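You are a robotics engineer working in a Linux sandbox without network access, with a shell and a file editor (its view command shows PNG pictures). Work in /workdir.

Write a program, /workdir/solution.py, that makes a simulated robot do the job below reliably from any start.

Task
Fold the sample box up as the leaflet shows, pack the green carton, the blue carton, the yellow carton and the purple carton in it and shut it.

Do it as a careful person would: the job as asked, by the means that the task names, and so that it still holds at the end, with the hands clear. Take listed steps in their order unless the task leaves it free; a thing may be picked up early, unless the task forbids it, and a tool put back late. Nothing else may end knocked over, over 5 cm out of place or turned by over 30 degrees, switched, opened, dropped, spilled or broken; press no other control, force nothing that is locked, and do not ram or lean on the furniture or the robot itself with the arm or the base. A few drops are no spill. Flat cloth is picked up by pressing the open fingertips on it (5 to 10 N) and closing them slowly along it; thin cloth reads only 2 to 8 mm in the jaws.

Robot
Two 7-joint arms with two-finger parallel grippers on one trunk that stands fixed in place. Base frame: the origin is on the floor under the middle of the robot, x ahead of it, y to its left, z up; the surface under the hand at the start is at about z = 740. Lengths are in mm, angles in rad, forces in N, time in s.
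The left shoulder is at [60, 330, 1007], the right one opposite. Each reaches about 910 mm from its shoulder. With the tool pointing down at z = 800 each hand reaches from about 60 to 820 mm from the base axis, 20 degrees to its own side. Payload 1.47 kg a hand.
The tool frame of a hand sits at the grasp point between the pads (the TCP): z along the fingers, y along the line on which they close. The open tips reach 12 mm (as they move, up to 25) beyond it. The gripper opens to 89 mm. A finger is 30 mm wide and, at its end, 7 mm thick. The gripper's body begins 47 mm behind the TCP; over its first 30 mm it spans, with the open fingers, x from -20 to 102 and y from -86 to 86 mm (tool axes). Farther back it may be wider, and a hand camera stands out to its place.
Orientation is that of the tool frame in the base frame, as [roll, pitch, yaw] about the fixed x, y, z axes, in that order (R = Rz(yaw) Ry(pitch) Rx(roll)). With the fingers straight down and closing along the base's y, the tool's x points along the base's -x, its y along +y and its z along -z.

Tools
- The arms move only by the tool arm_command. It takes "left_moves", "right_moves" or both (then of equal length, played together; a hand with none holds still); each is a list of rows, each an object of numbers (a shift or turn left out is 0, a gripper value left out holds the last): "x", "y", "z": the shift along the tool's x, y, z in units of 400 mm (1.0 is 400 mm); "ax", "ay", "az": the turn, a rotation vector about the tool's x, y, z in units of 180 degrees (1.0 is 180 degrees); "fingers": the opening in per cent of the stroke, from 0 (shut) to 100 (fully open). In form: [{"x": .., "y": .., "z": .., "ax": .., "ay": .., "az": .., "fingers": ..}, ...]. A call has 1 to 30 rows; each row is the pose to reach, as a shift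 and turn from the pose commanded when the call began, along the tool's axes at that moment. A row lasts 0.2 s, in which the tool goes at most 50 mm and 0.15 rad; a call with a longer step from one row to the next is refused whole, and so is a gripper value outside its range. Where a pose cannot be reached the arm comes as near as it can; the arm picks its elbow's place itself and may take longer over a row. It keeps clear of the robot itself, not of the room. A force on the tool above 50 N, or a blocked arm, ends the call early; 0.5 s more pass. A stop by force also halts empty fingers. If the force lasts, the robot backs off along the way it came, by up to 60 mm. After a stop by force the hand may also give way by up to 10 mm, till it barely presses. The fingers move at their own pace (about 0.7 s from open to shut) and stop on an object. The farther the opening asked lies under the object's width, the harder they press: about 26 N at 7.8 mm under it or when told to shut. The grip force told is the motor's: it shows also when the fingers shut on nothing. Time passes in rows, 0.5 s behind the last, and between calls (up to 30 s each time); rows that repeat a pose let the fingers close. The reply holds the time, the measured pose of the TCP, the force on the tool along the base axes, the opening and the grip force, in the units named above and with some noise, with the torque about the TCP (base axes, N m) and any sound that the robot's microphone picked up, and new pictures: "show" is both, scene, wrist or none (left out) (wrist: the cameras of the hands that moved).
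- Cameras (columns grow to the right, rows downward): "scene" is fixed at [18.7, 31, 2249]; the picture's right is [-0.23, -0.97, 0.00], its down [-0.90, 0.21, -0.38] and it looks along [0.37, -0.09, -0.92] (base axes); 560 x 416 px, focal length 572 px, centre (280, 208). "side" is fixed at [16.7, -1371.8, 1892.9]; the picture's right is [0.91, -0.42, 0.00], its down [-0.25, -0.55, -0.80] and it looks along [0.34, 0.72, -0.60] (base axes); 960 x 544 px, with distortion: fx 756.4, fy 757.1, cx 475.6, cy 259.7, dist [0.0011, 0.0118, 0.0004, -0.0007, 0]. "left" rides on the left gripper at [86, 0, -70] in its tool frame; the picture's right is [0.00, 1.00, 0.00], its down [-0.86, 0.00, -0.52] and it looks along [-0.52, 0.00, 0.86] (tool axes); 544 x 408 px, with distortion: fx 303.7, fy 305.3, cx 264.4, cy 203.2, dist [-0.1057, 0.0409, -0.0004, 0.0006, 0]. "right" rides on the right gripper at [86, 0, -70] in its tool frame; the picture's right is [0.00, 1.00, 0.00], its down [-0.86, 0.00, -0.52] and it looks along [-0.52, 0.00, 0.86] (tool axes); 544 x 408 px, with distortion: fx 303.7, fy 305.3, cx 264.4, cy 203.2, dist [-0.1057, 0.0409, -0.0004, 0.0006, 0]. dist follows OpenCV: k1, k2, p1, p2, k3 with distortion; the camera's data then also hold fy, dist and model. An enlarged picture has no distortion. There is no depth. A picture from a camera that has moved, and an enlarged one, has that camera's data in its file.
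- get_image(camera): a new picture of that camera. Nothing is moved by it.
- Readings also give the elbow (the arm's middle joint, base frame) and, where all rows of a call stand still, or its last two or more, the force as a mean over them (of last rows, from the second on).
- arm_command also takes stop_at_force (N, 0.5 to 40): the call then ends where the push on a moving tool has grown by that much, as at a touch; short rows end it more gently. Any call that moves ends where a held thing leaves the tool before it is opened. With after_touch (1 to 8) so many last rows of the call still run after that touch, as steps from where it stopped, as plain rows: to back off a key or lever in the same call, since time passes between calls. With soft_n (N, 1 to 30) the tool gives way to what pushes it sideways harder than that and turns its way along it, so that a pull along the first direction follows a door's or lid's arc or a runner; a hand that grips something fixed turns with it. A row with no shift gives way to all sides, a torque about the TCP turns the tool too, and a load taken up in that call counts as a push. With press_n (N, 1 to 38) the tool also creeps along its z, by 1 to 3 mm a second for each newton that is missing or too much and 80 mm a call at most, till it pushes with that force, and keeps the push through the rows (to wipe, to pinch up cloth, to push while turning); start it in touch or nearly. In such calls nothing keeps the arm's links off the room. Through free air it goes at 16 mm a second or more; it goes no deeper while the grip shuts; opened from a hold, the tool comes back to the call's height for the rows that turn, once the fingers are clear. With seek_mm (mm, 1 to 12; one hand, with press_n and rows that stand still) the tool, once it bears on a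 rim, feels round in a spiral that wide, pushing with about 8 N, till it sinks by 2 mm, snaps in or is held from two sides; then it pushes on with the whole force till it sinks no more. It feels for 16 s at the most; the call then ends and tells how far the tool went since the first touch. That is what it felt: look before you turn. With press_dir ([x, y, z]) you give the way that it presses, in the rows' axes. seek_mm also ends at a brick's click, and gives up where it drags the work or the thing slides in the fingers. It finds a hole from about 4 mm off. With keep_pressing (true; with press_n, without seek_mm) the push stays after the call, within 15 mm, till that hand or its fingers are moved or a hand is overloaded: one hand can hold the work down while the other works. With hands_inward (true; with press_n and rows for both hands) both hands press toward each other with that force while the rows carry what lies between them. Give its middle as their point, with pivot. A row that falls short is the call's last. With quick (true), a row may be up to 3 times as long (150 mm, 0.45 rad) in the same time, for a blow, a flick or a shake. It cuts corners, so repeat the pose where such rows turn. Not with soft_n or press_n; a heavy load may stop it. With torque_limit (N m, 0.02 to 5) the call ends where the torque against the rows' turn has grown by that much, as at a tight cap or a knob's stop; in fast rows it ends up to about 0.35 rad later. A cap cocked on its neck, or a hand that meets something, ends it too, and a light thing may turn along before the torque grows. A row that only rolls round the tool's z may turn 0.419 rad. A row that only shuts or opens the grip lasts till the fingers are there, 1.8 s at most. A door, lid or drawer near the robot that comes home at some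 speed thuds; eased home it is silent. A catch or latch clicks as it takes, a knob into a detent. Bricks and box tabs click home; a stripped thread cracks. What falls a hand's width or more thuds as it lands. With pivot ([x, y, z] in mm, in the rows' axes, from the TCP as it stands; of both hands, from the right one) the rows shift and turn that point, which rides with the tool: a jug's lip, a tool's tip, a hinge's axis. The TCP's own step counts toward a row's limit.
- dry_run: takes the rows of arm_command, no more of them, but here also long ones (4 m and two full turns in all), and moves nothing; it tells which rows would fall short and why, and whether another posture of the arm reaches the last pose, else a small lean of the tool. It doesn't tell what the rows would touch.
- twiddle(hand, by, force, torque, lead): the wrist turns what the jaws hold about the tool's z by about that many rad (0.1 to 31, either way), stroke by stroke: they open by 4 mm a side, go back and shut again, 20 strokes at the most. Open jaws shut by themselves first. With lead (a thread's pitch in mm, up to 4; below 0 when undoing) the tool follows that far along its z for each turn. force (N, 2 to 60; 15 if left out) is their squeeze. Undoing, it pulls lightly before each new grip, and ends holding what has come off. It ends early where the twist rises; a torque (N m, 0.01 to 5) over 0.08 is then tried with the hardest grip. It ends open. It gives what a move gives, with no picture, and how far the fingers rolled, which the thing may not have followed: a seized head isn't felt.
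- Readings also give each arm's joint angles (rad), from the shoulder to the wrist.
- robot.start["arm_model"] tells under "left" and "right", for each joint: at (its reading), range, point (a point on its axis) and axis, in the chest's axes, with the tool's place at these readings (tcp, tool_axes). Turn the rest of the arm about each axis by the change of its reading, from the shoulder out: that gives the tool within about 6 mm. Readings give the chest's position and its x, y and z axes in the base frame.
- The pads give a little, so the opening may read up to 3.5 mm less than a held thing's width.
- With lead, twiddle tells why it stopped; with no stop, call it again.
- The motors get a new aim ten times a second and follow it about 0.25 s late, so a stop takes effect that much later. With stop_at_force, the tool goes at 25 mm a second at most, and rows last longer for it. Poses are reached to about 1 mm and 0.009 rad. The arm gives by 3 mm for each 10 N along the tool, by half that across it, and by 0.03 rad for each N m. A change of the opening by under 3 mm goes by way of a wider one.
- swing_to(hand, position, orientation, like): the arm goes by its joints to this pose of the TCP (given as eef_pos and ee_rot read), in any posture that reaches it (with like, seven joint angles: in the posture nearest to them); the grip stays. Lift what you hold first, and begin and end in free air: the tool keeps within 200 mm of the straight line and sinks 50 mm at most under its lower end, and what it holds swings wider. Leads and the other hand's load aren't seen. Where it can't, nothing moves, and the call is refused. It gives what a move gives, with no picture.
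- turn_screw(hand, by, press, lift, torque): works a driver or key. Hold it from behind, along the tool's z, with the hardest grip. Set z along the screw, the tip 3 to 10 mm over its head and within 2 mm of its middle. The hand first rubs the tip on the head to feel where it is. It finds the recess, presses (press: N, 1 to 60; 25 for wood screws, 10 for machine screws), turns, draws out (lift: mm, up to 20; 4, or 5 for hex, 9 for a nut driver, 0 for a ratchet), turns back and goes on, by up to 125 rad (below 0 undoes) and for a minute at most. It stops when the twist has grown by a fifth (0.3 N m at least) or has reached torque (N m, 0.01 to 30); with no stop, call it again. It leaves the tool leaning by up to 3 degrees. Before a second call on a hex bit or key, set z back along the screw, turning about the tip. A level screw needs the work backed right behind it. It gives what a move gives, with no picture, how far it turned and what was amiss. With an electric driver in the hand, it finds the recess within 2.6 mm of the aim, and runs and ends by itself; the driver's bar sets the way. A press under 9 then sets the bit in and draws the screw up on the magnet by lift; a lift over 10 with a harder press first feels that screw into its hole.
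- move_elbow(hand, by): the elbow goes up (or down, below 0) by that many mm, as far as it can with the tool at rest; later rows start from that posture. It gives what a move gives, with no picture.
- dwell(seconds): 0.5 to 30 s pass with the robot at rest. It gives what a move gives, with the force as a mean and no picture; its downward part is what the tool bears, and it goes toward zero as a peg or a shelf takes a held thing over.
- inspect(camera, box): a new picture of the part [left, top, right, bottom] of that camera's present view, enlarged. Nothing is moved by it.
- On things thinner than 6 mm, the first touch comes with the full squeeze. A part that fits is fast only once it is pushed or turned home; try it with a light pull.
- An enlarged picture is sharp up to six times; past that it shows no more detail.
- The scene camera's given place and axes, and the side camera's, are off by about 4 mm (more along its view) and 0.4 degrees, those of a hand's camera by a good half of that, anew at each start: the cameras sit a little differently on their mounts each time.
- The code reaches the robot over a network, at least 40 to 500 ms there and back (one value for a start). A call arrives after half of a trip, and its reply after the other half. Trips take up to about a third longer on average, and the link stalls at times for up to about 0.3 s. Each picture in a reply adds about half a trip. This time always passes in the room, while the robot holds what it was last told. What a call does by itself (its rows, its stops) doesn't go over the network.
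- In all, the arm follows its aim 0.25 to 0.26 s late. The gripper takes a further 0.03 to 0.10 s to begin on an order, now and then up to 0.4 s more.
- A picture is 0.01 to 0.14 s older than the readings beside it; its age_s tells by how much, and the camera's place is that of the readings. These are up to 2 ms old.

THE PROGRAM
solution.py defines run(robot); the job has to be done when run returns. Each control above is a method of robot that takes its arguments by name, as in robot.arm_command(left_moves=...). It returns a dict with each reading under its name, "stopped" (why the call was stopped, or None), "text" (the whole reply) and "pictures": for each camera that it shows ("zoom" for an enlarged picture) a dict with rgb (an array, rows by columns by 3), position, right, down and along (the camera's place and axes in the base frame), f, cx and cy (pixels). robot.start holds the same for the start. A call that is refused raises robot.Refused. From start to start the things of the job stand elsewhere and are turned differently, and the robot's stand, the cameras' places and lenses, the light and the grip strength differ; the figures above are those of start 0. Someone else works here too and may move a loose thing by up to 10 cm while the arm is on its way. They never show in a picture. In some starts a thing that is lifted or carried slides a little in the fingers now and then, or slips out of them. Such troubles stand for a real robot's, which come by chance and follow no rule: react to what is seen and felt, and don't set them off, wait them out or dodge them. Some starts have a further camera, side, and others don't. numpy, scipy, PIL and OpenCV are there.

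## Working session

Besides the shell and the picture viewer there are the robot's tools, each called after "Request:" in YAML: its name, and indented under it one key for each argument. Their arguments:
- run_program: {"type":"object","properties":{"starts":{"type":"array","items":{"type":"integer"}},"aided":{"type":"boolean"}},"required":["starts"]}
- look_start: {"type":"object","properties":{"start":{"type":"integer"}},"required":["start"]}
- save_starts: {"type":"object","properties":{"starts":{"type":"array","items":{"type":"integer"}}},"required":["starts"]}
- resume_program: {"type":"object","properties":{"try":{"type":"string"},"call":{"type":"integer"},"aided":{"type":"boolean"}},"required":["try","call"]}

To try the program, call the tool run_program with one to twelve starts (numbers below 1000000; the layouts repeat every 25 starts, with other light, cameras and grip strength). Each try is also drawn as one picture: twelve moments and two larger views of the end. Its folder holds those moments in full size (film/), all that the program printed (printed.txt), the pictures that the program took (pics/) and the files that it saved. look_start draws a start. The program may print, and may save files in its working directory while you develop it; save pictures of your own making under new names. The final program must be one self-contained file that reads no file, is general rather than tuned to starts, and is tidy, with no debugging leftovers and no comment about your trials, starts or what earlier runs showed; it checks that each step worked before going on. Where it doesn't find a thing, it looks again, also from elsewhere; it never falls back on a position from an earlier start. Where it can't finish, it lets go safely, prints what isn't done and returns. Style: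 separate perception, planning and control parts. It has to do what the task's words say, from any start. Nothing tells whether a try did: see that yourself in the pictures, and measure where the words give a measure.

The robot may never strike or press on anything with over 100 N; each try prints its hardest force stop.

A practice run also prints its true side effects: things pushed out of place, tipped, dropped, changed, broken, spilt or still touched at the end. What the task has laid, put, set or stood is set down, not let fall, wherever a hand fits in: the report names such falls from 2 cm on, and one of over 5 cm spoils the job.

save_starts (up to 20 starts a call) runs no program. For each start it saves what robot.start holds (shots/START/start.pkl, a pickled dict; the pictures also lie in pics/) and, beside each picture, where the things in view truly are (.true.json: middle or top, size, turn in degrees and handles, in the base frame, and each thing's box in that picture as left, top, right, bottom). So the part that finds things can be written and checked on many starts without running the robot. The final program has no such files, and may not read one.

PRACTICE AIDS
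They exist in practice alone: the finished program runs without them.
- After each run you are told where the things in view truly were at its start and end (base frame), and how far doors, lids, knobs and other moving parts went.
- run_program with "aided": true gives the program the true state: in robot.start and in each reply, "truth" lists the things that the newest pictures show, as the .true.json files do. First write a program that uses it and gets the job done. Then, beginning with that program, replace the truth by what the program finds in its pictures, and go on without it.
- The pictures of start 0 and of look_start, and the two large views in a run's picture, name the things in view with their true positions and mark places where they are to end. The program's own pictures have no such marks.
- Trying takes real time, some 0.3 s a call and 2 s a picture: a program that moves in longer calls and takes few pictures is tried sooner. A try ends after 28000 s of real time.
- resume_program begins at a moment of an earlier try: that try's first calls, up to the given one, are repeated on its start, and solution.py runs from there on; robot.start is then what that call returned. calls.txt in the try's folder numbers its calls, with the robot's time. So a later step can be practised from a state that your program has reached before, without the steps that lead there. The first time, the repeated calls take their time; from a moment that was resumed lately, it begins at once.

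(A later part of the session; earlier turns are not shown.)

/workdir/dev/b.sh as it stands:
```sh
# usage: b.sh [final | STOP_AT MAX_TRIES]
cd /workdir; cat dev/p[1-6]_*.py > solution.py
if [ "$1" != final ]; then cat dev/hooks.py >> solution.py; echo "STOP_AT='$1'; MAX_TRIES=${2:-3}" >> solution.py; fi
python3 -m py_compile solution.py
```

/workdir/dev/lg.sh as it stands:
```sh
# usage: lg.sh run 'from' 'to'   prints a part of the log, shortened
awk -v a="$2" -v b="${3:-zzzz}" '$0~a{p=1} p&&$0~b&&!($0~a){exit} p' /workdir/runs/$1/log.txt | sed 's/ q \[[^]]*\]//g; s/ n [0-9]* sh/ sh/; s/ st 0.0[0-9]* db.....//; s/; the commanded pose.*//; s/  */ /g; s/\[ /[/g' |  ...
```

```bash
cd /workdir && W=170 sh dev/lg.sh 048_start22 'STEP pack purple 0' | head -120
```

```text
 277 620 STEP pack purple 0
 278 624 . take_up/travel R tip [97.8 288. 91.4] F [-0.1 0.1 -0.4] w 88.8
 279 624 SHOWS purple True ('700 -110 0', array([-1., -1., 0.]), (750.0, 0))
 279 624 PICK purple right 70.0 ('701 -110 -0', array([0.2, -1. , -0. ]), (750.0, 0))
 280 626 . pick/travel R tip [95.1 292.7 37.3] F [-0.3 1.4 0.4] w 88.8
 281 628 . _pick/pick R tip [93.3 292.8 13.7] F [0.3 -0.2 -0.9] w 88.8
 282 630 . _pick/pick R tip [93.3 292.8 7.4] F [-0.8 0.6 0.4] w 69.7
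 283 631 . _pick/pick R tip [94.7 294.4 52.4] F [-0.3 0.2 -1.1] w 69.7
 284 634 . carry/travel R tip [207.4 2.4 49.9] F [0.4 1.2 -0.5] w 69.7
 285 636 . sight/travel L tip [-68.5 23.8 248.4] F [-0.7 0.4 0.5] w 88.8
 286 636 SEE UNSURE at 408 -20 -103.6 moved [1.9 0.1 -14.8] err [-53.2 74.6 29.7] sh 0.04 st 0.565 db 0.73 bw=8/21 lid=11/21 lw=96/102
 287 639 . sight/travel L tip [-121.8 -19.6 278.7] F [0.8 -0.2 0. ] w 88.8
 288 639 SEE UNSURE at 407 -19 -103.5 moved [0.6 0.8 -14.8] err [-52.9 73.2 29.7] sh 0.03 st 0.344 db 0.62 bw=-23/21 lid=-30/20 lw=96/102
 288 639 SETBACK the box is not where it was
 289 641 . back_off R tip [207.5 2.2 51.5] F [0.6 0.1 -0.3] w 69.7
 290 643 . carry/travel R tip [95.2 291.2 56. ] F [-0.1 0.1 -1.3] w 69.7
 291 647 . back_off/put R tip [97.1 291.4 7.3] F [0.1 -0.1 -0.6] w 69.7
 291 647 ! stopped in row 13 (right hand): the force on the tool changed by as much as was asked
 292 648 . back_off/put R tip [97.2 291.4 13.5] F [0.1 0.8 0. ] w 88.3
 293 649 . back_off/put R tip [98.7 291.8 63.6] F [-0. -0.8 0.4] w 88.3
 294 650 . back_off L tip [-121.6 -19.5 278.7] F [0.6 0.1 -0.2] w 88.8 R tip [98.8 292. 63.6] F [-0.6 0.3 -0.5] w 88.3
 295 651 . back_off L tip [-121.6 -19.5 278.7] F [0.3 0.5 -0.5] w 88.8 R tip [98.1 290.9 102.9] F [0.4 0.6 -0.2] w 88.3
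 296 654 . back_off/retire L tip [-350.6 85.2 189.1] F [0.2 0.3 0.2] w 88.8 R tip [313.9 72.6 186.4] F [0.7 -0.6 0.8] w 88.3
 297 656 . survey/travel L tip [-190.2 14.7 418.7] F [0.8 -0. 0.2] w 88.8 R tip [154.3 8. 419.6] F [-0.8 0.3 -0.3] w 88.3
 300 659 . survey/travel L tip [-188.7 140.4 392.8] F [-0.1 -0.3 0.8] w 88.8 R tip [149.8 128.3 392.5] F [-0.6 -0.2 -0.6] w 88.3
 302 659 FIND purple ('699 -111 1', array([-0.6, 0. , 0.6]), (750.0, 0))
 302 659 SEE ok at 328 13 -133.2 moved [19.7 -14.8 3.5] err [1.1 -1. -0.1] sh 0.86 bw=21/19 lid=16/19 lw=96/102
 302 659 STEP pack purple 1
 303 663 . take_up/retire L tip [-335. -104.5 187.3] F [0.8 0. 0.3] w 88.8
 304 666 . take_up/travel R tip [-165.1 357.4 88.7] F [-0.3 0.4 0. ] w 88.3
 305 666 SHOWS purple True ('699 -111 1', array([-0.6, 0. , 0.6]), (750.0, 0))
 305 666 PICK purple right 70.0 ('700 -112 0', array([-0.3, -1. , 0.2]), (750.0, 0))
 306 668 . pick/travel R tip [-164.3 355.7 38.8] F [-0.5 -0.1 -0.5] w 88.3
 307 670 . _pick/pick R tip [-164.5 357.9 15.1] F [0.4 -0.7 0.2] w 88.3
 308 672 . _pick/pick R tip [-164.8 357.9 9.5] F [-0.9 -0. -0.1] w 70.2
 309 673 . _pick/pick R tip [-163.8 357. 55.3] F [0.3 -0.2 -0.6] w 70.2
 310 676 . carry/travel R tip [-210.4 0.6 54.3] F [0.1 -0.6 -1.4] w 70.2
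 311 678 . carry/travel R tip [47.3 -21.4 52.6] F [-0.6 -0.4 -1.3] w 70.2
 312 681 . pack/put R tip [45.1 -16.8 12. ] F [0.7 -0.2 1.6] w 70.2
 312 681 ! stopped in row 11 (right hand): the force on the tool changed by as much as was asked
 313 682 . pack/put R tip [45.2 -16.8 13.8] F [-0.3 0.2 0.6] w 76.3
 314 684 . pack/put R tip [46.4 -16.7 58.8] F [-0.1 -0.2 0.2] w 76.3
 315 686 . sight/travel R tip [25.8 47.4 253. ] F [0. 0. 1.] w 88.8
 316 686 SEE ok at 329 13 -133.3 moved [0.9 0.1 -0. ] err [0.4 -0.2 -0. ] sh 0.63 bw=13/19 lid=24/19 lw=96/102
 316 686 SHOWS purple True ('283 -8 -43', array([-1.4, -1. , -0.3]), (753.0, 0))
 316 686 STEP shut 0
 317 690 . shut/retire R tip [140.6 352.9 185.4] F [-0. -0.6 -0.6] w 88.8
 318 696 . swing_over/travel L tip [-31.8 -89.9 51.9] F [0.3 -0.4 -0.1] w 0.0 R tip [19.7 171.1 27.5] F [0.2 -0.2 0. ] w 80.1
 319 698 . shut/swing_over L tip [-13.9 -76.7 20.1] F [0. -3.3 0. ] w 0.0 R tip [22.6 150. 30.5] F [0.3 2. 1.6] w 80.4
 320 701 . shut/swing_over R tip [21.3 29.2 124.3] F [0.7 1.3 0.5] w 80.1
 321 704 . shut/swing_over R tip [23.8 -35.7 94.5] F [0.9 1.8 1.5] w 62.8
 322 706 . shut/swing_over R tip [22.7 -50.8 70. ] F [0.2 1.2 1.5] w 62.6
 323 710 . shut/back_up L tip [-206. -33.5 154.9] F [-0.6 0.4 0.1] w 0.0
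 323 710 ! left hand out of reach, approached as far as the arm can: row 14 (row 14: the arm would meet the other arm; short by 8.0 mm and 0.087 rad)
 324 711 . shut/back_up L tip [-243. -78.3 35.4] F [0.5 -1. 0.6] w 0.0
 325 713 . shut/back_up L tip [-226.2 -68.2 36.4] F [0.6 0.8 0.2] w 0.0
 325 713 ! left hand out of reach, approached as far as the arm can: row 6 (row 6: the arm would meet the other arm; short by 8.0 mm and 0.035 rad)
 326 714 . shut/back_up L tip [-226.2 -68.3 36.4] F [0.2 -0.6 -0.7] w 0.0
 326 714 ! left hand out of reach, approached as far as the arm can: row 1 (row 1: the arm would meet the other arm; short by 4.0 mm and 0.017 rad)
 327 714 . shut/back_up L tip [-226.4 -68.1 36.4] F [-0.1 1. 0.3] w 0.0
 327 714 ! left hand out of reach, approached as far as the arm can: row 1 (row 1: the arm would meet the other arm; short by 3.0 mm and 0.017 rad)
 328 716 . shut/tuck R tip [22.5 -40.2 65.1] F [0.9 0.1 0.9] w 37.6
 328 716 ! right hand out of reach, approached as far as the arm can: row 7 (row 7: the arm would meet the other arm; short by 6.0 mm and 0.157 rad)
 329 719 . shut/tuck L tip [-228.3 -69.5 36.3] F [0.4 0.2 1.6] w 0.0 R tip [20.9 -21.9 56.5] F [0.1 -0. 0.6] w 37.6
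 330 720 . shut/tuck L tip [-228.3 -69.4 36.3] F [-0.4 -0.1 0.3] w 0.0 R tip [21.2 -26.4 56.8] F [0.1 0.5 1.1] w 37.6
 331 721 . shut/tuck L tip [-228.3 -69.4 36.3] F [0.8 -0.5 -0.5] w 0.0 R tip [22.3 -29.3 57. ] F [-1. 1.1 1.1] w 37.9
 332 722 . shut/tuck R tip [22. -36.4 50.7] F [0.7 0.6 1. ] w 37.6
 332 722 ! right hand out of reach, approached as far as the arm can: row 4 (row 4: the arm would meet the other arm; short by 5.0 mm and 0.052 rad)
 333 724 . shut/tuck L tip [-228.8 -69. 36.3] F [-0.9 -0.7 0.5] w 0.0 R tip [22.7 -37.4 48.4] F [-0.6 -0.3 0.5] w 37.6
 334 726 . shut/tuck L tip [-226.5 -69.5 37.4] F [-0.1 0. 1. ] w 0.0 R tip [22.3 -33.9 46.6] F [0. -1.1 3. ] w 38.2
 335 727 . shut/tuck L tip [-226.6 -69.4 37.4] F [0.6 -0.1 -0.2] w 0.0 R tip [21.1 -35.2 48.3] F [0.1 3. 6.4] w 38.4
 336 728 . shut/tuck L tip [-226.6 -69.5 37.4] F [0.6 -0.4 -0.3] w 0.0 R tip [21.2 -36.1 47.2] F [-1.8 2.2 4.5] w 38.7
 337 733 . tuck/wait dwell (r F [-0.6 1.4 3.6])
 338 735 . shut/tuck R tip [24.5 -30.9 68.8] F [-0.1 0. 1.4] w 37.6
 339 737 . shut/tuck L tip [-202.8 -21.7 201. ] F [0.4 0.2 0.5] w 0.0
 339 737 ! left hand out of reach, approached as far as the arm can: row 10 (row 10: joint 7 at its end (1 is at the shoulder); short by 18.0 mm and 0.0 rad)
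 340 738 . shut/retire L tip [-211.6 -24.4 223.2] F [1.3 0.2 -0.6] w 77.4
 340 738 ! left hand out of reach, approached as far as the arm can: row 2 (row 2: joint 7 at its end (1 is at the shoulder); short by 21.0 mm and 0.087 rad)
 341 741 . sight/travel R tip [50. 24.7 111.4] F [-1.1 -1. 2.5] w 89.4
 341 741 ! right hand out of reach, approached as far as the arm can: row 9 (row 9: the arm would meet the other arm; short by 6.0 mm and 0.122 rad)
 342 742 . sight/travel R tip [50.1 24.7 110.9] F [1. -0.5 1.9] w 89.4
 342 742 ! right hand out of reach, approached as far as the arm can: row 1 (row 1: the arm would meet the other arm; short by 7.0 mm and 0.14 rad)
 342 742 SETBACK a hand did not get where it was sent
 343 742 . back_off L tip [-211.9 -24.9 227.3] F [0.4 -0.6 -0.7] w 88.3 R tip [50.1 24.7 110.9] F [0.2 -1.1 2.3] w 89.4
 344 743 . back_off L tip [-211.9 -24.9 227.3] F [-1.1 0.6 -0.4] w 88.3 R tip [50.1 24.7 111. ] F [0.3 -0.8 1.5] w 89.4
 345 744 . back_off/retire R tip [55.4 7.8 137.1] F [-0.2 0.2 0.4] w 88.6
 345 744 ! right hand out of reach, approached as far as the arm can: row 3 (row 3: the arm would meet the other arm; short by 23.0 mm and 0.105 rad)
 346 749 . retire/swing swing_to R tip [142.1 349.5 188.6] F [-0.7 0.7 0.3] w 88.6
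 346 749 STEP shut 1
 347 752 . sight/travel R tip [48.3 95.2 249. ] F [0.1 -0.2 -0.5] w 88.6
 348 752 SEE ok at 334 6 -142.8 moved [5.6 -7.4 -9.5] err [0.7 -0.4 0.2] sh 0.88 bw=52/52 lid=52/50 lw=96/101
 349 755 . shut/retire R tip [82.3 358. 185.7] F [0.2 0.2 -0.5] w 88.6
 350 756 . swing_over/travel L tip [-208.6 -74.4 215.8] F [-0.7 0.4 -0.3] w 0.2 R tip [80.7 347.3 186.2] F [0.8 -0.3 0.3] w 79.8
 350 756 ! left hand out of reach, approached as far as the arm can: row 2 (row 2: joint 7 at its end (1 is at the shoulder); short by 4.0 mm and 0.052 rad)
 351 758 . swing_over/travel L tip [-189. -105.3 139.9] F [-0.7 -0.4 0.5] w 0.2 R tip [94.5 338. 142.5] F [0.3 -0.6 -0.3] w 79.8
 351 758 SETBACK a hand did not get where it was sent
 352 759 . back_off L tip [-188.9 -105.2 139.3] F [-0.4 0.8 0.4] w 12.1 R tip [93.5 338.6 145.9] F [0.2 -0.4 -0.6] w 89.2
 353 760 . back_off L tip [-196.4 -90.5 172.2] F [-0.2 0.3 0.9] w 12.1 R tip [93.5 338.6 145.9] F [0.4 -0.3 -0.6] w 89.2
 354 761 . back_off/retire L tip [-205.2 -74.9 211.2] F [0.2 0.3 0.5] w 12.1 R tip [72.5 351. 211.6] F [-0.3 0.3 -0.1] w 89.2
 354 761 ! left hand out of reach, approached as far as the arm can: row 2 (row 2: joint 7 at its end (1 is at the shoulder); short by 43.0 mm and 0.0 rad)
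 355 762 . back_off/retire L tip [-205.6 -76. 223.9] F [0.2 0.1 -0.3] w 88.4 R tip [72.8 351.3 212. ] F [0.1 0.4 -0.1] w 89.2
 355 762 STEP shut 2
 356 765 . sight/travel R tip [66.8 89.6 266.4] F [-0.7 0. -0.4] w 89.2
 356 765 SETBACK a hand did not get where it was sent
 357 766 . back_off L tip [-205.9 -75.9 223.8] F [-0.1 -0. 0.1] w 88.4 R tip [66.7 89.6 266.4] F [0.8 -0.3 0.4] w 89.2
 358 766 . back_off L tip [-205.9 -75.9 223.8] F [-0.5 0.5 0.1] w 88.4 R tip [66.7 89.6 266.4] F [1.8 0.2 -0.3] w 89.2
 359 769 . back_off/retire R tip [75.9 352. 208.9] F [-0.4 0.4 -0.1] w 89.2
 360 770 . back_off L tip [-205.7 -75.8 223.8] F [0.4 1.3 0.2] w 88.4 R tip [76. 352.2 208.9] F [-0.5 0. 0.1] w 89.2
 361 770 . back_off L tip [-205.7 -75.8 223.8] F [0.5 -1. 0.1] w 88.4 R tip [76. 352.2 208.9] F [0.8 -0.6 0.2] w 89.2
```

```bash
cd /workdir && W=170 sh dev/lg.sh 048_start10 'STEP fold_back  0' | head -70; for s in 1 2 5 6 11 12 14 16 17 20 22; do echo "== $s"; grep -A12 'STEP fold_back  0' runs/048_start$s/log.txt | grep -E 'pry_lid|SEE' | sed 's/ q \[[^]]*\]//g; s/  */ /g' | cut -c1-150; done
```

```text
 136 335 STEP fold_back 0
 137 338 . hold_floor/retire (l F [-0.6 -1.6 31.9]) R tip [308.5 31.7 189.2] F [0.2 0.1 0.2] w 89.0
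 138 340 . hold/release L tip [-35.7 18.2 15. ] F [0.1 -0.1 0.8] w 0.0
 139 344 . hold/travel L tip [-30.5 -21.5 14.3] F [-0.6 1. -0.4] w 0.0
 140 346 . hold_floor/hold L tip [-29.9 -20.6 5.3] F [-6. -4.9 23.5] w 0.0
 141 348 . hold/bear L tip [-29.8 -20.5 5.3] F [-5.6 -3.9 27. ] w 0.0
 142 351 . sight/travel (l F [-5.5 -3.7 27. ]) R tip [67.1 9.1 241.9] F [-0.7 0.5 0.4] w 89.0
 143 351 SEE ok at 451 -22 -89.9 moved [-1.2 -0.6 0.1] err [1.7 -1.4 0.4] sh 0.98 iw=86/90 bw=1/0 lid=-1/?
 144 357 . pry_lid/travel (l F [-5. -3.4 26.4]) R tip [118.5 176. 14.5] F [-0.4 0.4 0.8] w 49.9
 145 360 . pry_lid/push_edge (l F [-5.2 -4.5 27.5]) R tip [123.3 160.9 2.9] F [3.7 9.1 1.1] w 51.7
 146 364 . fold_back/pry_lid (l F [-3.2 -3.8 26.5]) R tip [121.4 49. 118. ] F [0.5 0.1 0.2] w 50.0
 147 366 . fold_back/pry_lid (l F [-3.6 -4.1 27.8]) R tip [193.2 137.7 84.4] F [0.4 -0.6 -0.5] w 50.0
 148 370 . sight/travel (l F [-4.7 -4.2 30.1]) R tip [66.8 10.5 245.8] F [0.9 0.4 -0.8] w 88.7
 149 370 SEE ok at 450 -24 -91.0 moved [-1.3 -1.6 -1.1] err [2.2 -1.5 0.4] sh 0.97 iw=86/90 bw=2/1 lid=-2/?
 149 370 NOT DONE fold_back 
 149 370 STEP fold_back 1
 150 376 . pry_lid/travel (l F [-4.3 -4.2 28. ]) R tip [120.5 174.8 10.7] F [0.3 0.3 -0.2] w 49.5
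 151 379 . pry_lid/push_edge (l F [-3.4 -4. 28.5]) R tip [121.3 162.2 2.9] F [1.6 8.2 2.5] w 51.5
 152 384 . fold_back/pry_lid (l F [-2.2 -3.8 28.5]) R tip [120. 46.9 114.9] F [-0.6 0.1 0.5] w 49.7
 153 385 . fold_back/pry_lid (l F [-3.4 -5.2 29.3]) R tip [193.2 135.7 85.4] F [0.2 -0.2 -0.9] w 49.9
 154 390 . sight/travel (l F [-2.7 -4.1 27.6]) R tip [66.2 14.6 245.2] F [-0.4 0.5 -0.4] w 88.7
 155 390 SEE ok at 449 -25 -92.2 moved [-1.1 -1.4 -1.2] err [2. -1.1 0.4] sh 0.95 iw=86/90 bw=8/8 lid=21/?
 155 390 NOT DONE fold_back 
 155 390 STEP fold_back 2
 156 395 . pry_lid/travel (l F [-1.2 -3.3 28.3]) R tip [121.1 173.3 9.4] F [-0.6 0.4 0.2] w 49.8
 157 398 . pry_lid/push_edge (l F [-3. -4.6 28. ]) R tip [120.7 161.7 4.4] F [2.7 8.7 0.5] w 51.7
 158 402 . fold_back/pry_lid (l F [0.1 -4.1 27.7]) R tip [120.1 51.8 115.5] F [-0.1 -0.6 0.9] w 49.7
 159 404 . fold_back/pry_lid (l F [-1.3 -4.3 28.1]) R tip [194.9 138.8 86.4] F [0. 0. -0.6] w 50.1
 160 408 . sight/travel (l F [-1.5 -2.7 27.3]) R tip [68.2 15.5 244.6] F [0.8 0. -0.8] w 88.6
 161 408 SEE ok at 448 -26 -93.1 moved [-0.6 -0.8 -0.9] err [2. -1.3 0.4] sh 0.96 iw=86/90 bw=6/6 lid=17/?
 161 408 NOT DONE fold_back 
 162 411 . back_off/release L tip [-33.1 -20.2 17.2] F [0.7 0.6 0.2] w 0.0
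 163 413 . back_off L tip [-33. -20. 16.5] F [0.1 0.1 0.8] w 12.0 R tip [66.3 16.4 244.4] F [-0. 0.4 -0.4] w 88.6
 164 415 . back_off L tip [-33.6 -18.5 90.5] F [0.1 0.4 0.4] w 12.0 R tip [66.4 16.5 244.4] F [0.5 0.1 0. ] w 88.6
 165 419 . back_off/retire L tip [-360.6 18. 189.6] F [0.5 -0.2 0.3] w 88.7 R tip [301.1 53.8 189.8] F [0.3 1.1 0.1] w 88.6
== 1
 133 305 SEE ok at 456 -22 -88.4 moved [-1.1 -1. 0.1] err [ 0.6 -0. 0.3] n 188 sh 0.95 st 0.001 db 0.16 bw=1/0 lid=-1/? ls=96/90 rs=98/91
 134 310 . pry_lid/travel (l F [-4.6 -3.6 29.2]) R tip [120.4 173.2 9.9] F [-0.4 -1.3 -0.5] w 49.7
 135 313 . pry_lid/push_edge (l F [-3.5 -4.7 30.5]) R tip [123. 160.2 3.4] F [ 3.1 9.8 -0.4] w 51.7
 136 317 . fold_back/pry_lid (l F [-3. -5.2 30.2]) R tip [120.8 49.5 120. ] F [0.9 1.4 4.4] w 50.0
 137 319 . fold_back/pry_lid (l F [-3.2 -2.8 29.6]) R tip [194.6 137.4 85.7] F [-0.3 0. -0.2] w 49.4
== 2
 152 379 SEE ok at 374 -25 -88.7 moved [-0.6 0.9 -0.1] err [ 1.5 -0.6 0.3] n 181 sh 0.93 st 0.001 db 0.18 bw=0/0 lid=-0/? ls=95/90 rs=96/90
 153 385 . pry_lid/travel (l F [-6.6 -2.5 31.6]) R tip [117.8 175.2 8. ] F [0.1 0.2 0. ] w 50.1
 154 388 . pry_lid/push_edge (l F [-6. -3.3 32.2]) R tip [122.4 161.4 4.1] F [ 1.9 5.5 -0.3] w 51.6
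 155 392 . fold_back/pry_lid (l F [-5.7 -3.4 31. ]) R tip [120.9 50.9 122.3] F [1.2 2.4 5.2] w 50.8
 156 394 . fold_back/pry_lid (l F [-5.1 -3.2 30.5]) R tip [196.5 137.4 85.5] F [ 0.1 -0. -0.1] w 50.1
== 5
 152 344 SEE ok at 488 -22 271.1 moved [-2. 0.3 0.1] err [ 0.6 -0.7 0.3] n 191 sh 0.95 st 0.002 db 0.17 wt=92/87 iw=86/92 bw=0/0 lid=-0/? ls=96/90 rs=
 153 349 . pry_lid/travel (l F [-5.2 -5.2 28.5]) R tip [123.1 175.8 8.1] F [-0.8 0.3 -0.5] w 49.9
 154 352 . pry_lid/push_edge (l F [-4.7 -6.7 29.9]) R tip [123.4 160.4 4.2] F [3.7 9.1 0.6] w 51.8
 155 356 . fold_back/pry_lid (l F [-4.7 -5.5 29.2]) R tip [119.6 47.6 119.5] F [ 0. 0.1 -0.9] w 50.0
 156 358 . fold_back/pry_lid (l F [-3.8 -4.8 29.7]) R tip [193.4 136.4 85.3] F [0.7 0.3 0.5] w 50.0
== 6
 157 417 SEE ok at 409 -18 -89.6 moved [-1. 0.4 -0. ] err [-0.5 -0.2 -0. ] n 198 sh 0.99 st 0.000 db 0.15 bw=1/0 lid=-1/?
 158 423 . pry_lid/travel (l F [-3.7 -2.3 29.7]) R tip [116.1 175.5 13.7] F [-0.1 0. 0.1] w 50.1
 159 426 . pry_lid/push_edge (l F [-3.2 -2.7 29.8]) R tip [121.9 163.1 2.9] F [1.8 8. 2.3] w 51.5
 160 430 . fold_back/pry_lid (l F [-2.8 -3.4 30.5]) R tip [122.8 51. 119. ] F [0.3 1.8 4.6] w 50.7
 161 432 . fold_back/pry_lid (l F [-2.6 -3.6 30.1]) R tip [195.8 137.5 84. ] F [-0.2 -0.4 0. ] w 49.8
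== 11
 117 284 SEE ok at 412 -21 -88.9 moved [-2.2 0.2 0. ] err [ 0.1 -0.3 0. ] n 172 sh 0.98 st 0.001 db 0.16 bw=0/0 lid=-1/?
 118 290 . pry_lid/travel (l F [-4. -3. 28.4]) R tip [120. 175.1 9.3] F [1.2 0.1 0.6] w 49.5
 119 292 . pry_lid/push_edge (l F [-2.7 -4.4 29.2]) R tip [122.1 161.1 4.5] F [ 3. 8.6 -0.7] w 51.5
 120 297 . fold_back/pry_lid (l F [-2.9 -3.8 29.5]) R tip [120.4 50.5 120.6] F [3. 1. 4.9] w 50.2
 121 299 . fold_back/pry_lid (l F [-2.4 -3.8 29.2]) R tip [194.4 137. 85. ] F [ 0.6 -0.8 -0.1] w 49.7
== 12
 134 310 SEE ok at 486 -21 -89.2 moved [-2.3 -1.1 0.2] err [ 0.3 -0.3 0.4] n 188 sh 0.95 st 0.001 db 0.17 wt=92/87 iw=86/92 bw=1/0 lid=-1/? ls=96/90 r
 135 316 . pry_lid/travel (l F [-4.5 -3.6 29. ]) R tip [118.7 173.7 8.6] F [-0.3 -0.7 -0.9] w 49.9
 136 318 . pry_lid/push_edge (l F [-3.3 -5.4 30.6]) R tip [123.3 160.9 2.9] F [ 1.9 8.4 -0.5] w 51.5
 137 322 . fold_back/pry_lid (l F [-3.2 -4.7 30.8]) R tip [122.1 50.1 119.7] F [0.6 2.5 4.5] w 50.5
 138 324 . fold_back/pry_lid (l F [-3.3 -5. 29.2]) R tip [195.7 137.4 84.5] F [ 0.3 0.9 -0.6] w 50.3
== 14
 167 393 SEE ok at 370 -20 -91.3 moved [-0.9 -0.4 0.1] err [ 0.5 -0.4 0.6] n 179 sh 0.92 st 0.002 db 0.18 bw=1/0 lid=-1/? ls=94/90 rs=98/91
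 168 399 . pry_lid/travel (l F [-4.7 -4.1 30.6]) R tip [123.2 175.3 13. ] F [ 0.3 -0.4 -0.1] w 49.5
 169 401 . pry_lid/push_edge (l F [-5.2 -5.5 30.6]) R tip [121.4 161.1 3.4] F [ 4.9 10.2 0.2] w 51.7
 170 406 . fold_back/pry_lid (l F [-3.8 -5. 30.2]) R tip [118.9 48.6 117.9] F [1.3 1.2 2.2] w 49.9
 171 408 . fold_back/pry_lid (l F [-3.9 -4.2 31. ]) R tip [192.7 135.8 83.6] F [ 0.2 0.9 -0.1] w 49.5
== 16
 143 328 SEE ok at 413 -21 -90.2 moved [ 0.1 -0.5 0.1] err [ 0.3 -0.1 -0.2] n 168 sh 0.97 st 0.001 db 0.21 bw=-0/0 lid=-0/?
 144 334 . pry_lid/travel (l F [-4.7 -3. 28.9]) R tip [120.6 174.6 10.7] F [ 1. 0.1 -0.3] w 49.3
 145 336 . pry_lid/push_edge (l F [-5.8 -3.1 28.4]) R tip [122.2 161.5 3.1] F [2.7 8.7 0. ] w 51.7
 146 340 . fold_back/pry_lid (l F [-5.8 -3.6 28.7]) R tip [122.2 51.4 120.7] F [2.5 1.8 5.4] w 50.3
 147 342 . fold_back/pry_lid (l F [-5.5 -3.7 31.1]) R tip [192.9 137.6 85. ] F [ 0.8 -0.6 -0.4] w 49.5
== 17
 189 435 SEE ok at 414 -21 -88.5 moved [-1.2 0.7 -0.2] err [0.6 0.1 0.5] n 192 sh 0.96 st 0.001 db 0.16 bw=1/0 lid=-2/? ls=97/90 rs=96/90
 190 440 . pry_lid/travel (l F [-4.8 -3. 29.3]) R tip [119.4 173.8 7.7] F [-0. -0.1 0.7] w 49.7
 191 443 . pry_lid/push_edge (l F [-4.2 -4.9 29.4]) R tip [122.1 160.5 4.2] F [2.3 7.3 0.1] w 51.2
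 192 447 . fold_back/pry_lid (l F [-3.8 -3.8 29.3]) R tip [118.7 47.2 117.4] F [0.8 1.1 0.4] w 49.4
 193 449 . fold_back/pry_lid (l F [-2.9 -3.2 29.2]) R tip [193.3 135.4 84.8] F [-0.6 -0.9 0.5] w 49.4
== 20
 154 404 SEE ok at 415 -22 -89.2 moved [-1.9 0.3 -0.1] err [1.4 0.3 0.5] n 184 sh 0.92 st 0.001 db 0.17 bw=1/0 lid=-1/? rs=95/90
 155 411 . pry_lid/travel (l F [-4.3 -2.7 29. ]) R tip [122.1 175.6 9.3] F [ 0.2 -0. -0.4] w 49.9
 156 414 . pry_lid/push_edge (l F [-4.7 -3.5 29.1]) R tip [120.8 161.6 3.4] F [1.5 7.9 0.1] w 51.3
 157 418 . fold_back/pry_lid (l F [-4.4 -3.4 28.7]) R tip [120.8 48.9 117.2] F [ 0.3 -0.4 -0.1] w 49.6
 158 420 . fold_back/pry_lid (l F [-4.5 -4.5 28.9]) R tip [193.9 136.8 85.2] F [-0.2 -0.8 -0.7] w 49.6
== 22
 164 368 SEE ok at 414 -22 -86.4 moved [-1.4 -1.7 -0. ] err [ 2.5 -0.7 0.7] n 183 sh 0.91 st 0.002 db 0.17 bw=-0/0 lid=-0/?
 165 374 . pry_lid/travel (l F [-5.4 -5. 31. ]) R tip [123.6 175.8 9.7] F [0.5 0.7 0.2] w 49.6
 166 376 . pry_lid/push_edge (l F [-5.2 -4.9 30. ]) R tip [120.5 162. 4. ] F [ 2.2 6.9 -0.3] w 51.2
 167 381 . fold_back/pry_lid (l F [-4.4 -4.4 29.7]) R tip [119.4 49.4 123.3] F [0.7 1.3 4.2] w 50.3
 168 382 . fold_back/pry_lid (l F [-5.3 -5.3 30.4]) R tip [192.8 139.8 83.8] F [ 0.2 0.2 -0.1] w 49.5
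```

```bash
cd /workdir && ls runs/048_start22; cat runs/048_start22/printed.txt | head; for r in runs/04[568]_start*; do echo $r $(grep -E 'SHOWS .* False' $r/log.txt | sed 's/  */ /g' | cut -c1-110 | head -3); done; grep BENCH runs/048_start{17,22}/log.txt; W=170 sh dev/lg.sh 048_start17 'STEP pack purple 0' 'STEP shut' | grep -E 'SEE|FIND|STEP|SETB|PICK'
```

```text
calls.txt
film
film.png
log.txt
pics
printed.txt
rec.pkl
solution.py
 setback the carton is not in the fingers
retry pack green 1 t 528.1
 setback the box is not where it was
retry pack purple 1 t 658.9
 setback a hand did not get where it was sent
retry shut  1 t 749.3
 setback a hand did not get where it was sent
retry shut  2 t 762.5
 setback a hand did not get where it was sent
Could not shut the lid: a hand did not get where it was sent.
runs/045_start0
runs/045_start15
runs/045_start21
runs/046_start1
runs/046_start10 208 528 SHOWS green False ('471 30 -2', array([-3.5, 1.2, -0.3]), (753.0, 0))
runs/046_start11
runs/046_start15 192 467 SHOWS green False ('594 247 15', array([-2.8, 90.9, -0.4]), (750.0, 0))
runs/046_start2
runs/046_start3 247 558 SHOWS purple False ('642 -292 11', array([ 35.7, -10.2, 1.8]), (750.0, 0)) 258 575 SHOWS purple False ('605 -282 9', array([-72.1, 67.6, -0. ]), (750.0, 0))
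runs/046_start4
runs/046_start5 251 593 SHOWS blue False ('490 240 90', array([ 1., -2., 0.]), (750.0, 0))
runs/046_start6
runs/046_start7
runs/046_start8
runs/046_start9
runs/048_start1
runs/048_start10
runs/048_start11
runs/048_start12
runs/048_start14 255 604 SHOWS blue False ('359 295 28', array([-19.7, 84. , 0.6]), (750.0, 0))
runs/048_start16
runs/048_start17 19 36 SHOWS green False ('440 208 157', array([-51.9, -12.4, 0.3]), (750.0, 0)) 295 691 SHOWS yellow False ('629 -325 90', array([ 75.2, -25.3, 35.1]), (750.0, 0))
runs/048_start2 265 652 SHOWS purple False ('437 -402 15', array([51.2, 19.4, 0.3]), (750.0, 0))
runs/048_start20
runs/048_start22 228 530 SHOWS green False ('367 329 0', array([-42.7, -60.8, 0.3]), (750.0, 0))
runs/048_start5
runs/048_start6
runs/048_start17/log.txt:   8    13 BENCH front 299.7 left 338 right -476 back 742
runs/048_start22/log.txt:   8    12 BENCH front 299.5 left 443 right -378 back 786
 311 722 STEP pack purple 0
 314 729 PICK purple left 70.0 ('698 51 1', array([-0.4, 0.5, 0.6]), (750.0, 0))
 321 742 SEE UNSURE at 387 -8 -91.4 moved [-16.7 10.3 0.6] err [50.9 66. -46.1] sh 0.01 st 0.538 db 2.75 bw=13/25 lid=-4/1 ls=97/90 lw=96/101 rs=96/90 rw=96/100
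 323 744 SEE UNSURE at 404 -19 -92.0 moved [-0. 0. 0.] err [70.3 70.3 -46.7] sh 0.01 st 0.570 db 2.76 bw=13/25 lid=-4/1 ls=97/90 lw=96/101 rs=96/90 rw=96/100
 323 744 SETBACK the box is not where it was
 337 766 FIND purple ('697 50 1', array([0.8, 0.1, 0.1]), (750.0, 0))
 337 766 SEE ok at 318 -54 -44.9 moved [18.4 18.1 -4. ] err [0.6 -0.2 0.3] sh 0.79 bw=24/? lid=0/1 lw=96/101 rs=96/90 rw=96/100
 337 766 STEP pack purple 1
 340 774 PICK purple left 70.0 ('697 50 1', array([0.6, 0.3, -0. ]), (750.0, 0))
 351 794 SEE ok at 320 -55 -44.7 moved [1.9 -0.6 0.2] err [2.4 0.4 0.5] sh 0.54 bw=19/25 lid=6/1 ls=97/90 lw=96/101 rw=96/100
```

```bash
cd /workdir && grep -B1 'out of reach' runs/04[568]_start*/log.txt | grep -v start22 | sed 's/ q \[[^]]*\]//g; s/  */ /g; s/approached as far as the arm can//; s#runs/##; s#/log.txt##' | cut -c1-220 | head -40; grep -h 'REFUSED' runs/04[568]_start*/log.txt | cut -c1-200 | head; sed -n '322,327p;339,342p' runs/048_start22/calls.txt | cut -c1-250; cat dev/lib.py | head -40; cat dev/rx.py
```

```text
--
--
--
--
--
--
 245   556 REFUSED swing_to it found no way there; nothing moved
322 705.9 s arm_command
323 709.5 s arm_command
324 710.9 s arm_command
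325 712.7 s arm_command
326 713.5 s arm_command
327 714.4 s arm_command
339 737.2 s arm_command
340 738.2 s arm_command
341 740.7 s arm_command
342 741.5 s arm_command
import sys,json,glob,time,pickle
for f in sorted(glob.glob('/workdir/dev/p[1-6]_*.py')): exec(compile(open(f).read(),f,'exec'))
sys.path.insert(0,'/workdir/dev'); from util import load
np.set_printoptions(precision=1,suppress=True,linewidth=200)
def run_views(run):
    rec=pickle.load(open(f'/workdir/runs/{run}/rec.pkl','rb')); V={}; T={}
    fs=[f for f in sorted(glob.glob(f'/workdir/runs/{run}/pics/*.png')) if '/000_' not in f and ('left' in f[-10:] or 'right' in f[-10:])]
    for r in rec:
        if r[0]=='view':
            _,n,cam,mount,hidden,truth=r; V[n]=(fs[len(V)],cam,mount,hidden); T[n]=truth
    return rec,V,T
def mk(v): return View(v[1],load(v[0]),v[2],[h.astype(float) for h in v[3]])
# rx.py run call code.py : solution.py = parts + hooks + state of that run at that call + experiment(job)
import sys,pickle,re,glob,os,base64,zlib,numpy as np
run,call,code=sys.argv[1],int(sys.argv[2]),open(sys.argv[3]).read()
os.system("sh /workdir/dev/b.sh '' 3")
rec=pickle.load(open(f'/workdir/runs/{run}/rec.pkl','rb'))
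mounts={r[2]:r[3].tolist() for r in rec if r[0]=='view' and r[1]<=call+30}
st=[r[2] for r in rec if r[0]=='state' and r[1]<=call]
start=pickle.load(open('/workdir/shots/%d/start.pkl'%(int(run.split('start')[1])%25),'rb'))
am={k:(start[k] if isinstance(start[k],dict) else np.array(start[k]).tolist()) for k in ('arm_model','chest position','chest axes')}
s=open('/workdir/solution.py').read()+f'''
_AM={am!r}; _MOUNTS={mounts!r}; _STATE={(st[-1] if st else None)!r}
{code}
def run(robot):
    p=_Proxy(robot); p.start={{**_AM,**robot.start}}; _S['n']={call}
    job=Job(p); _S['job']=job; job.mounts={{h:vec(*m) for h,m in _MOUNTS.items()}}
    if _STATE: _restore(job,_STATE)
    try: experiment(job,job.hands)
    except Exception: log(traceback.format_exc()); print(traceback.format_exc()[-600:])
    finally: pickle.dump(_REC, open('rec.pkl', 'wb'))
'''
open('/workdir/solution.py','w').write(s); compile(s,'s','exec')
```

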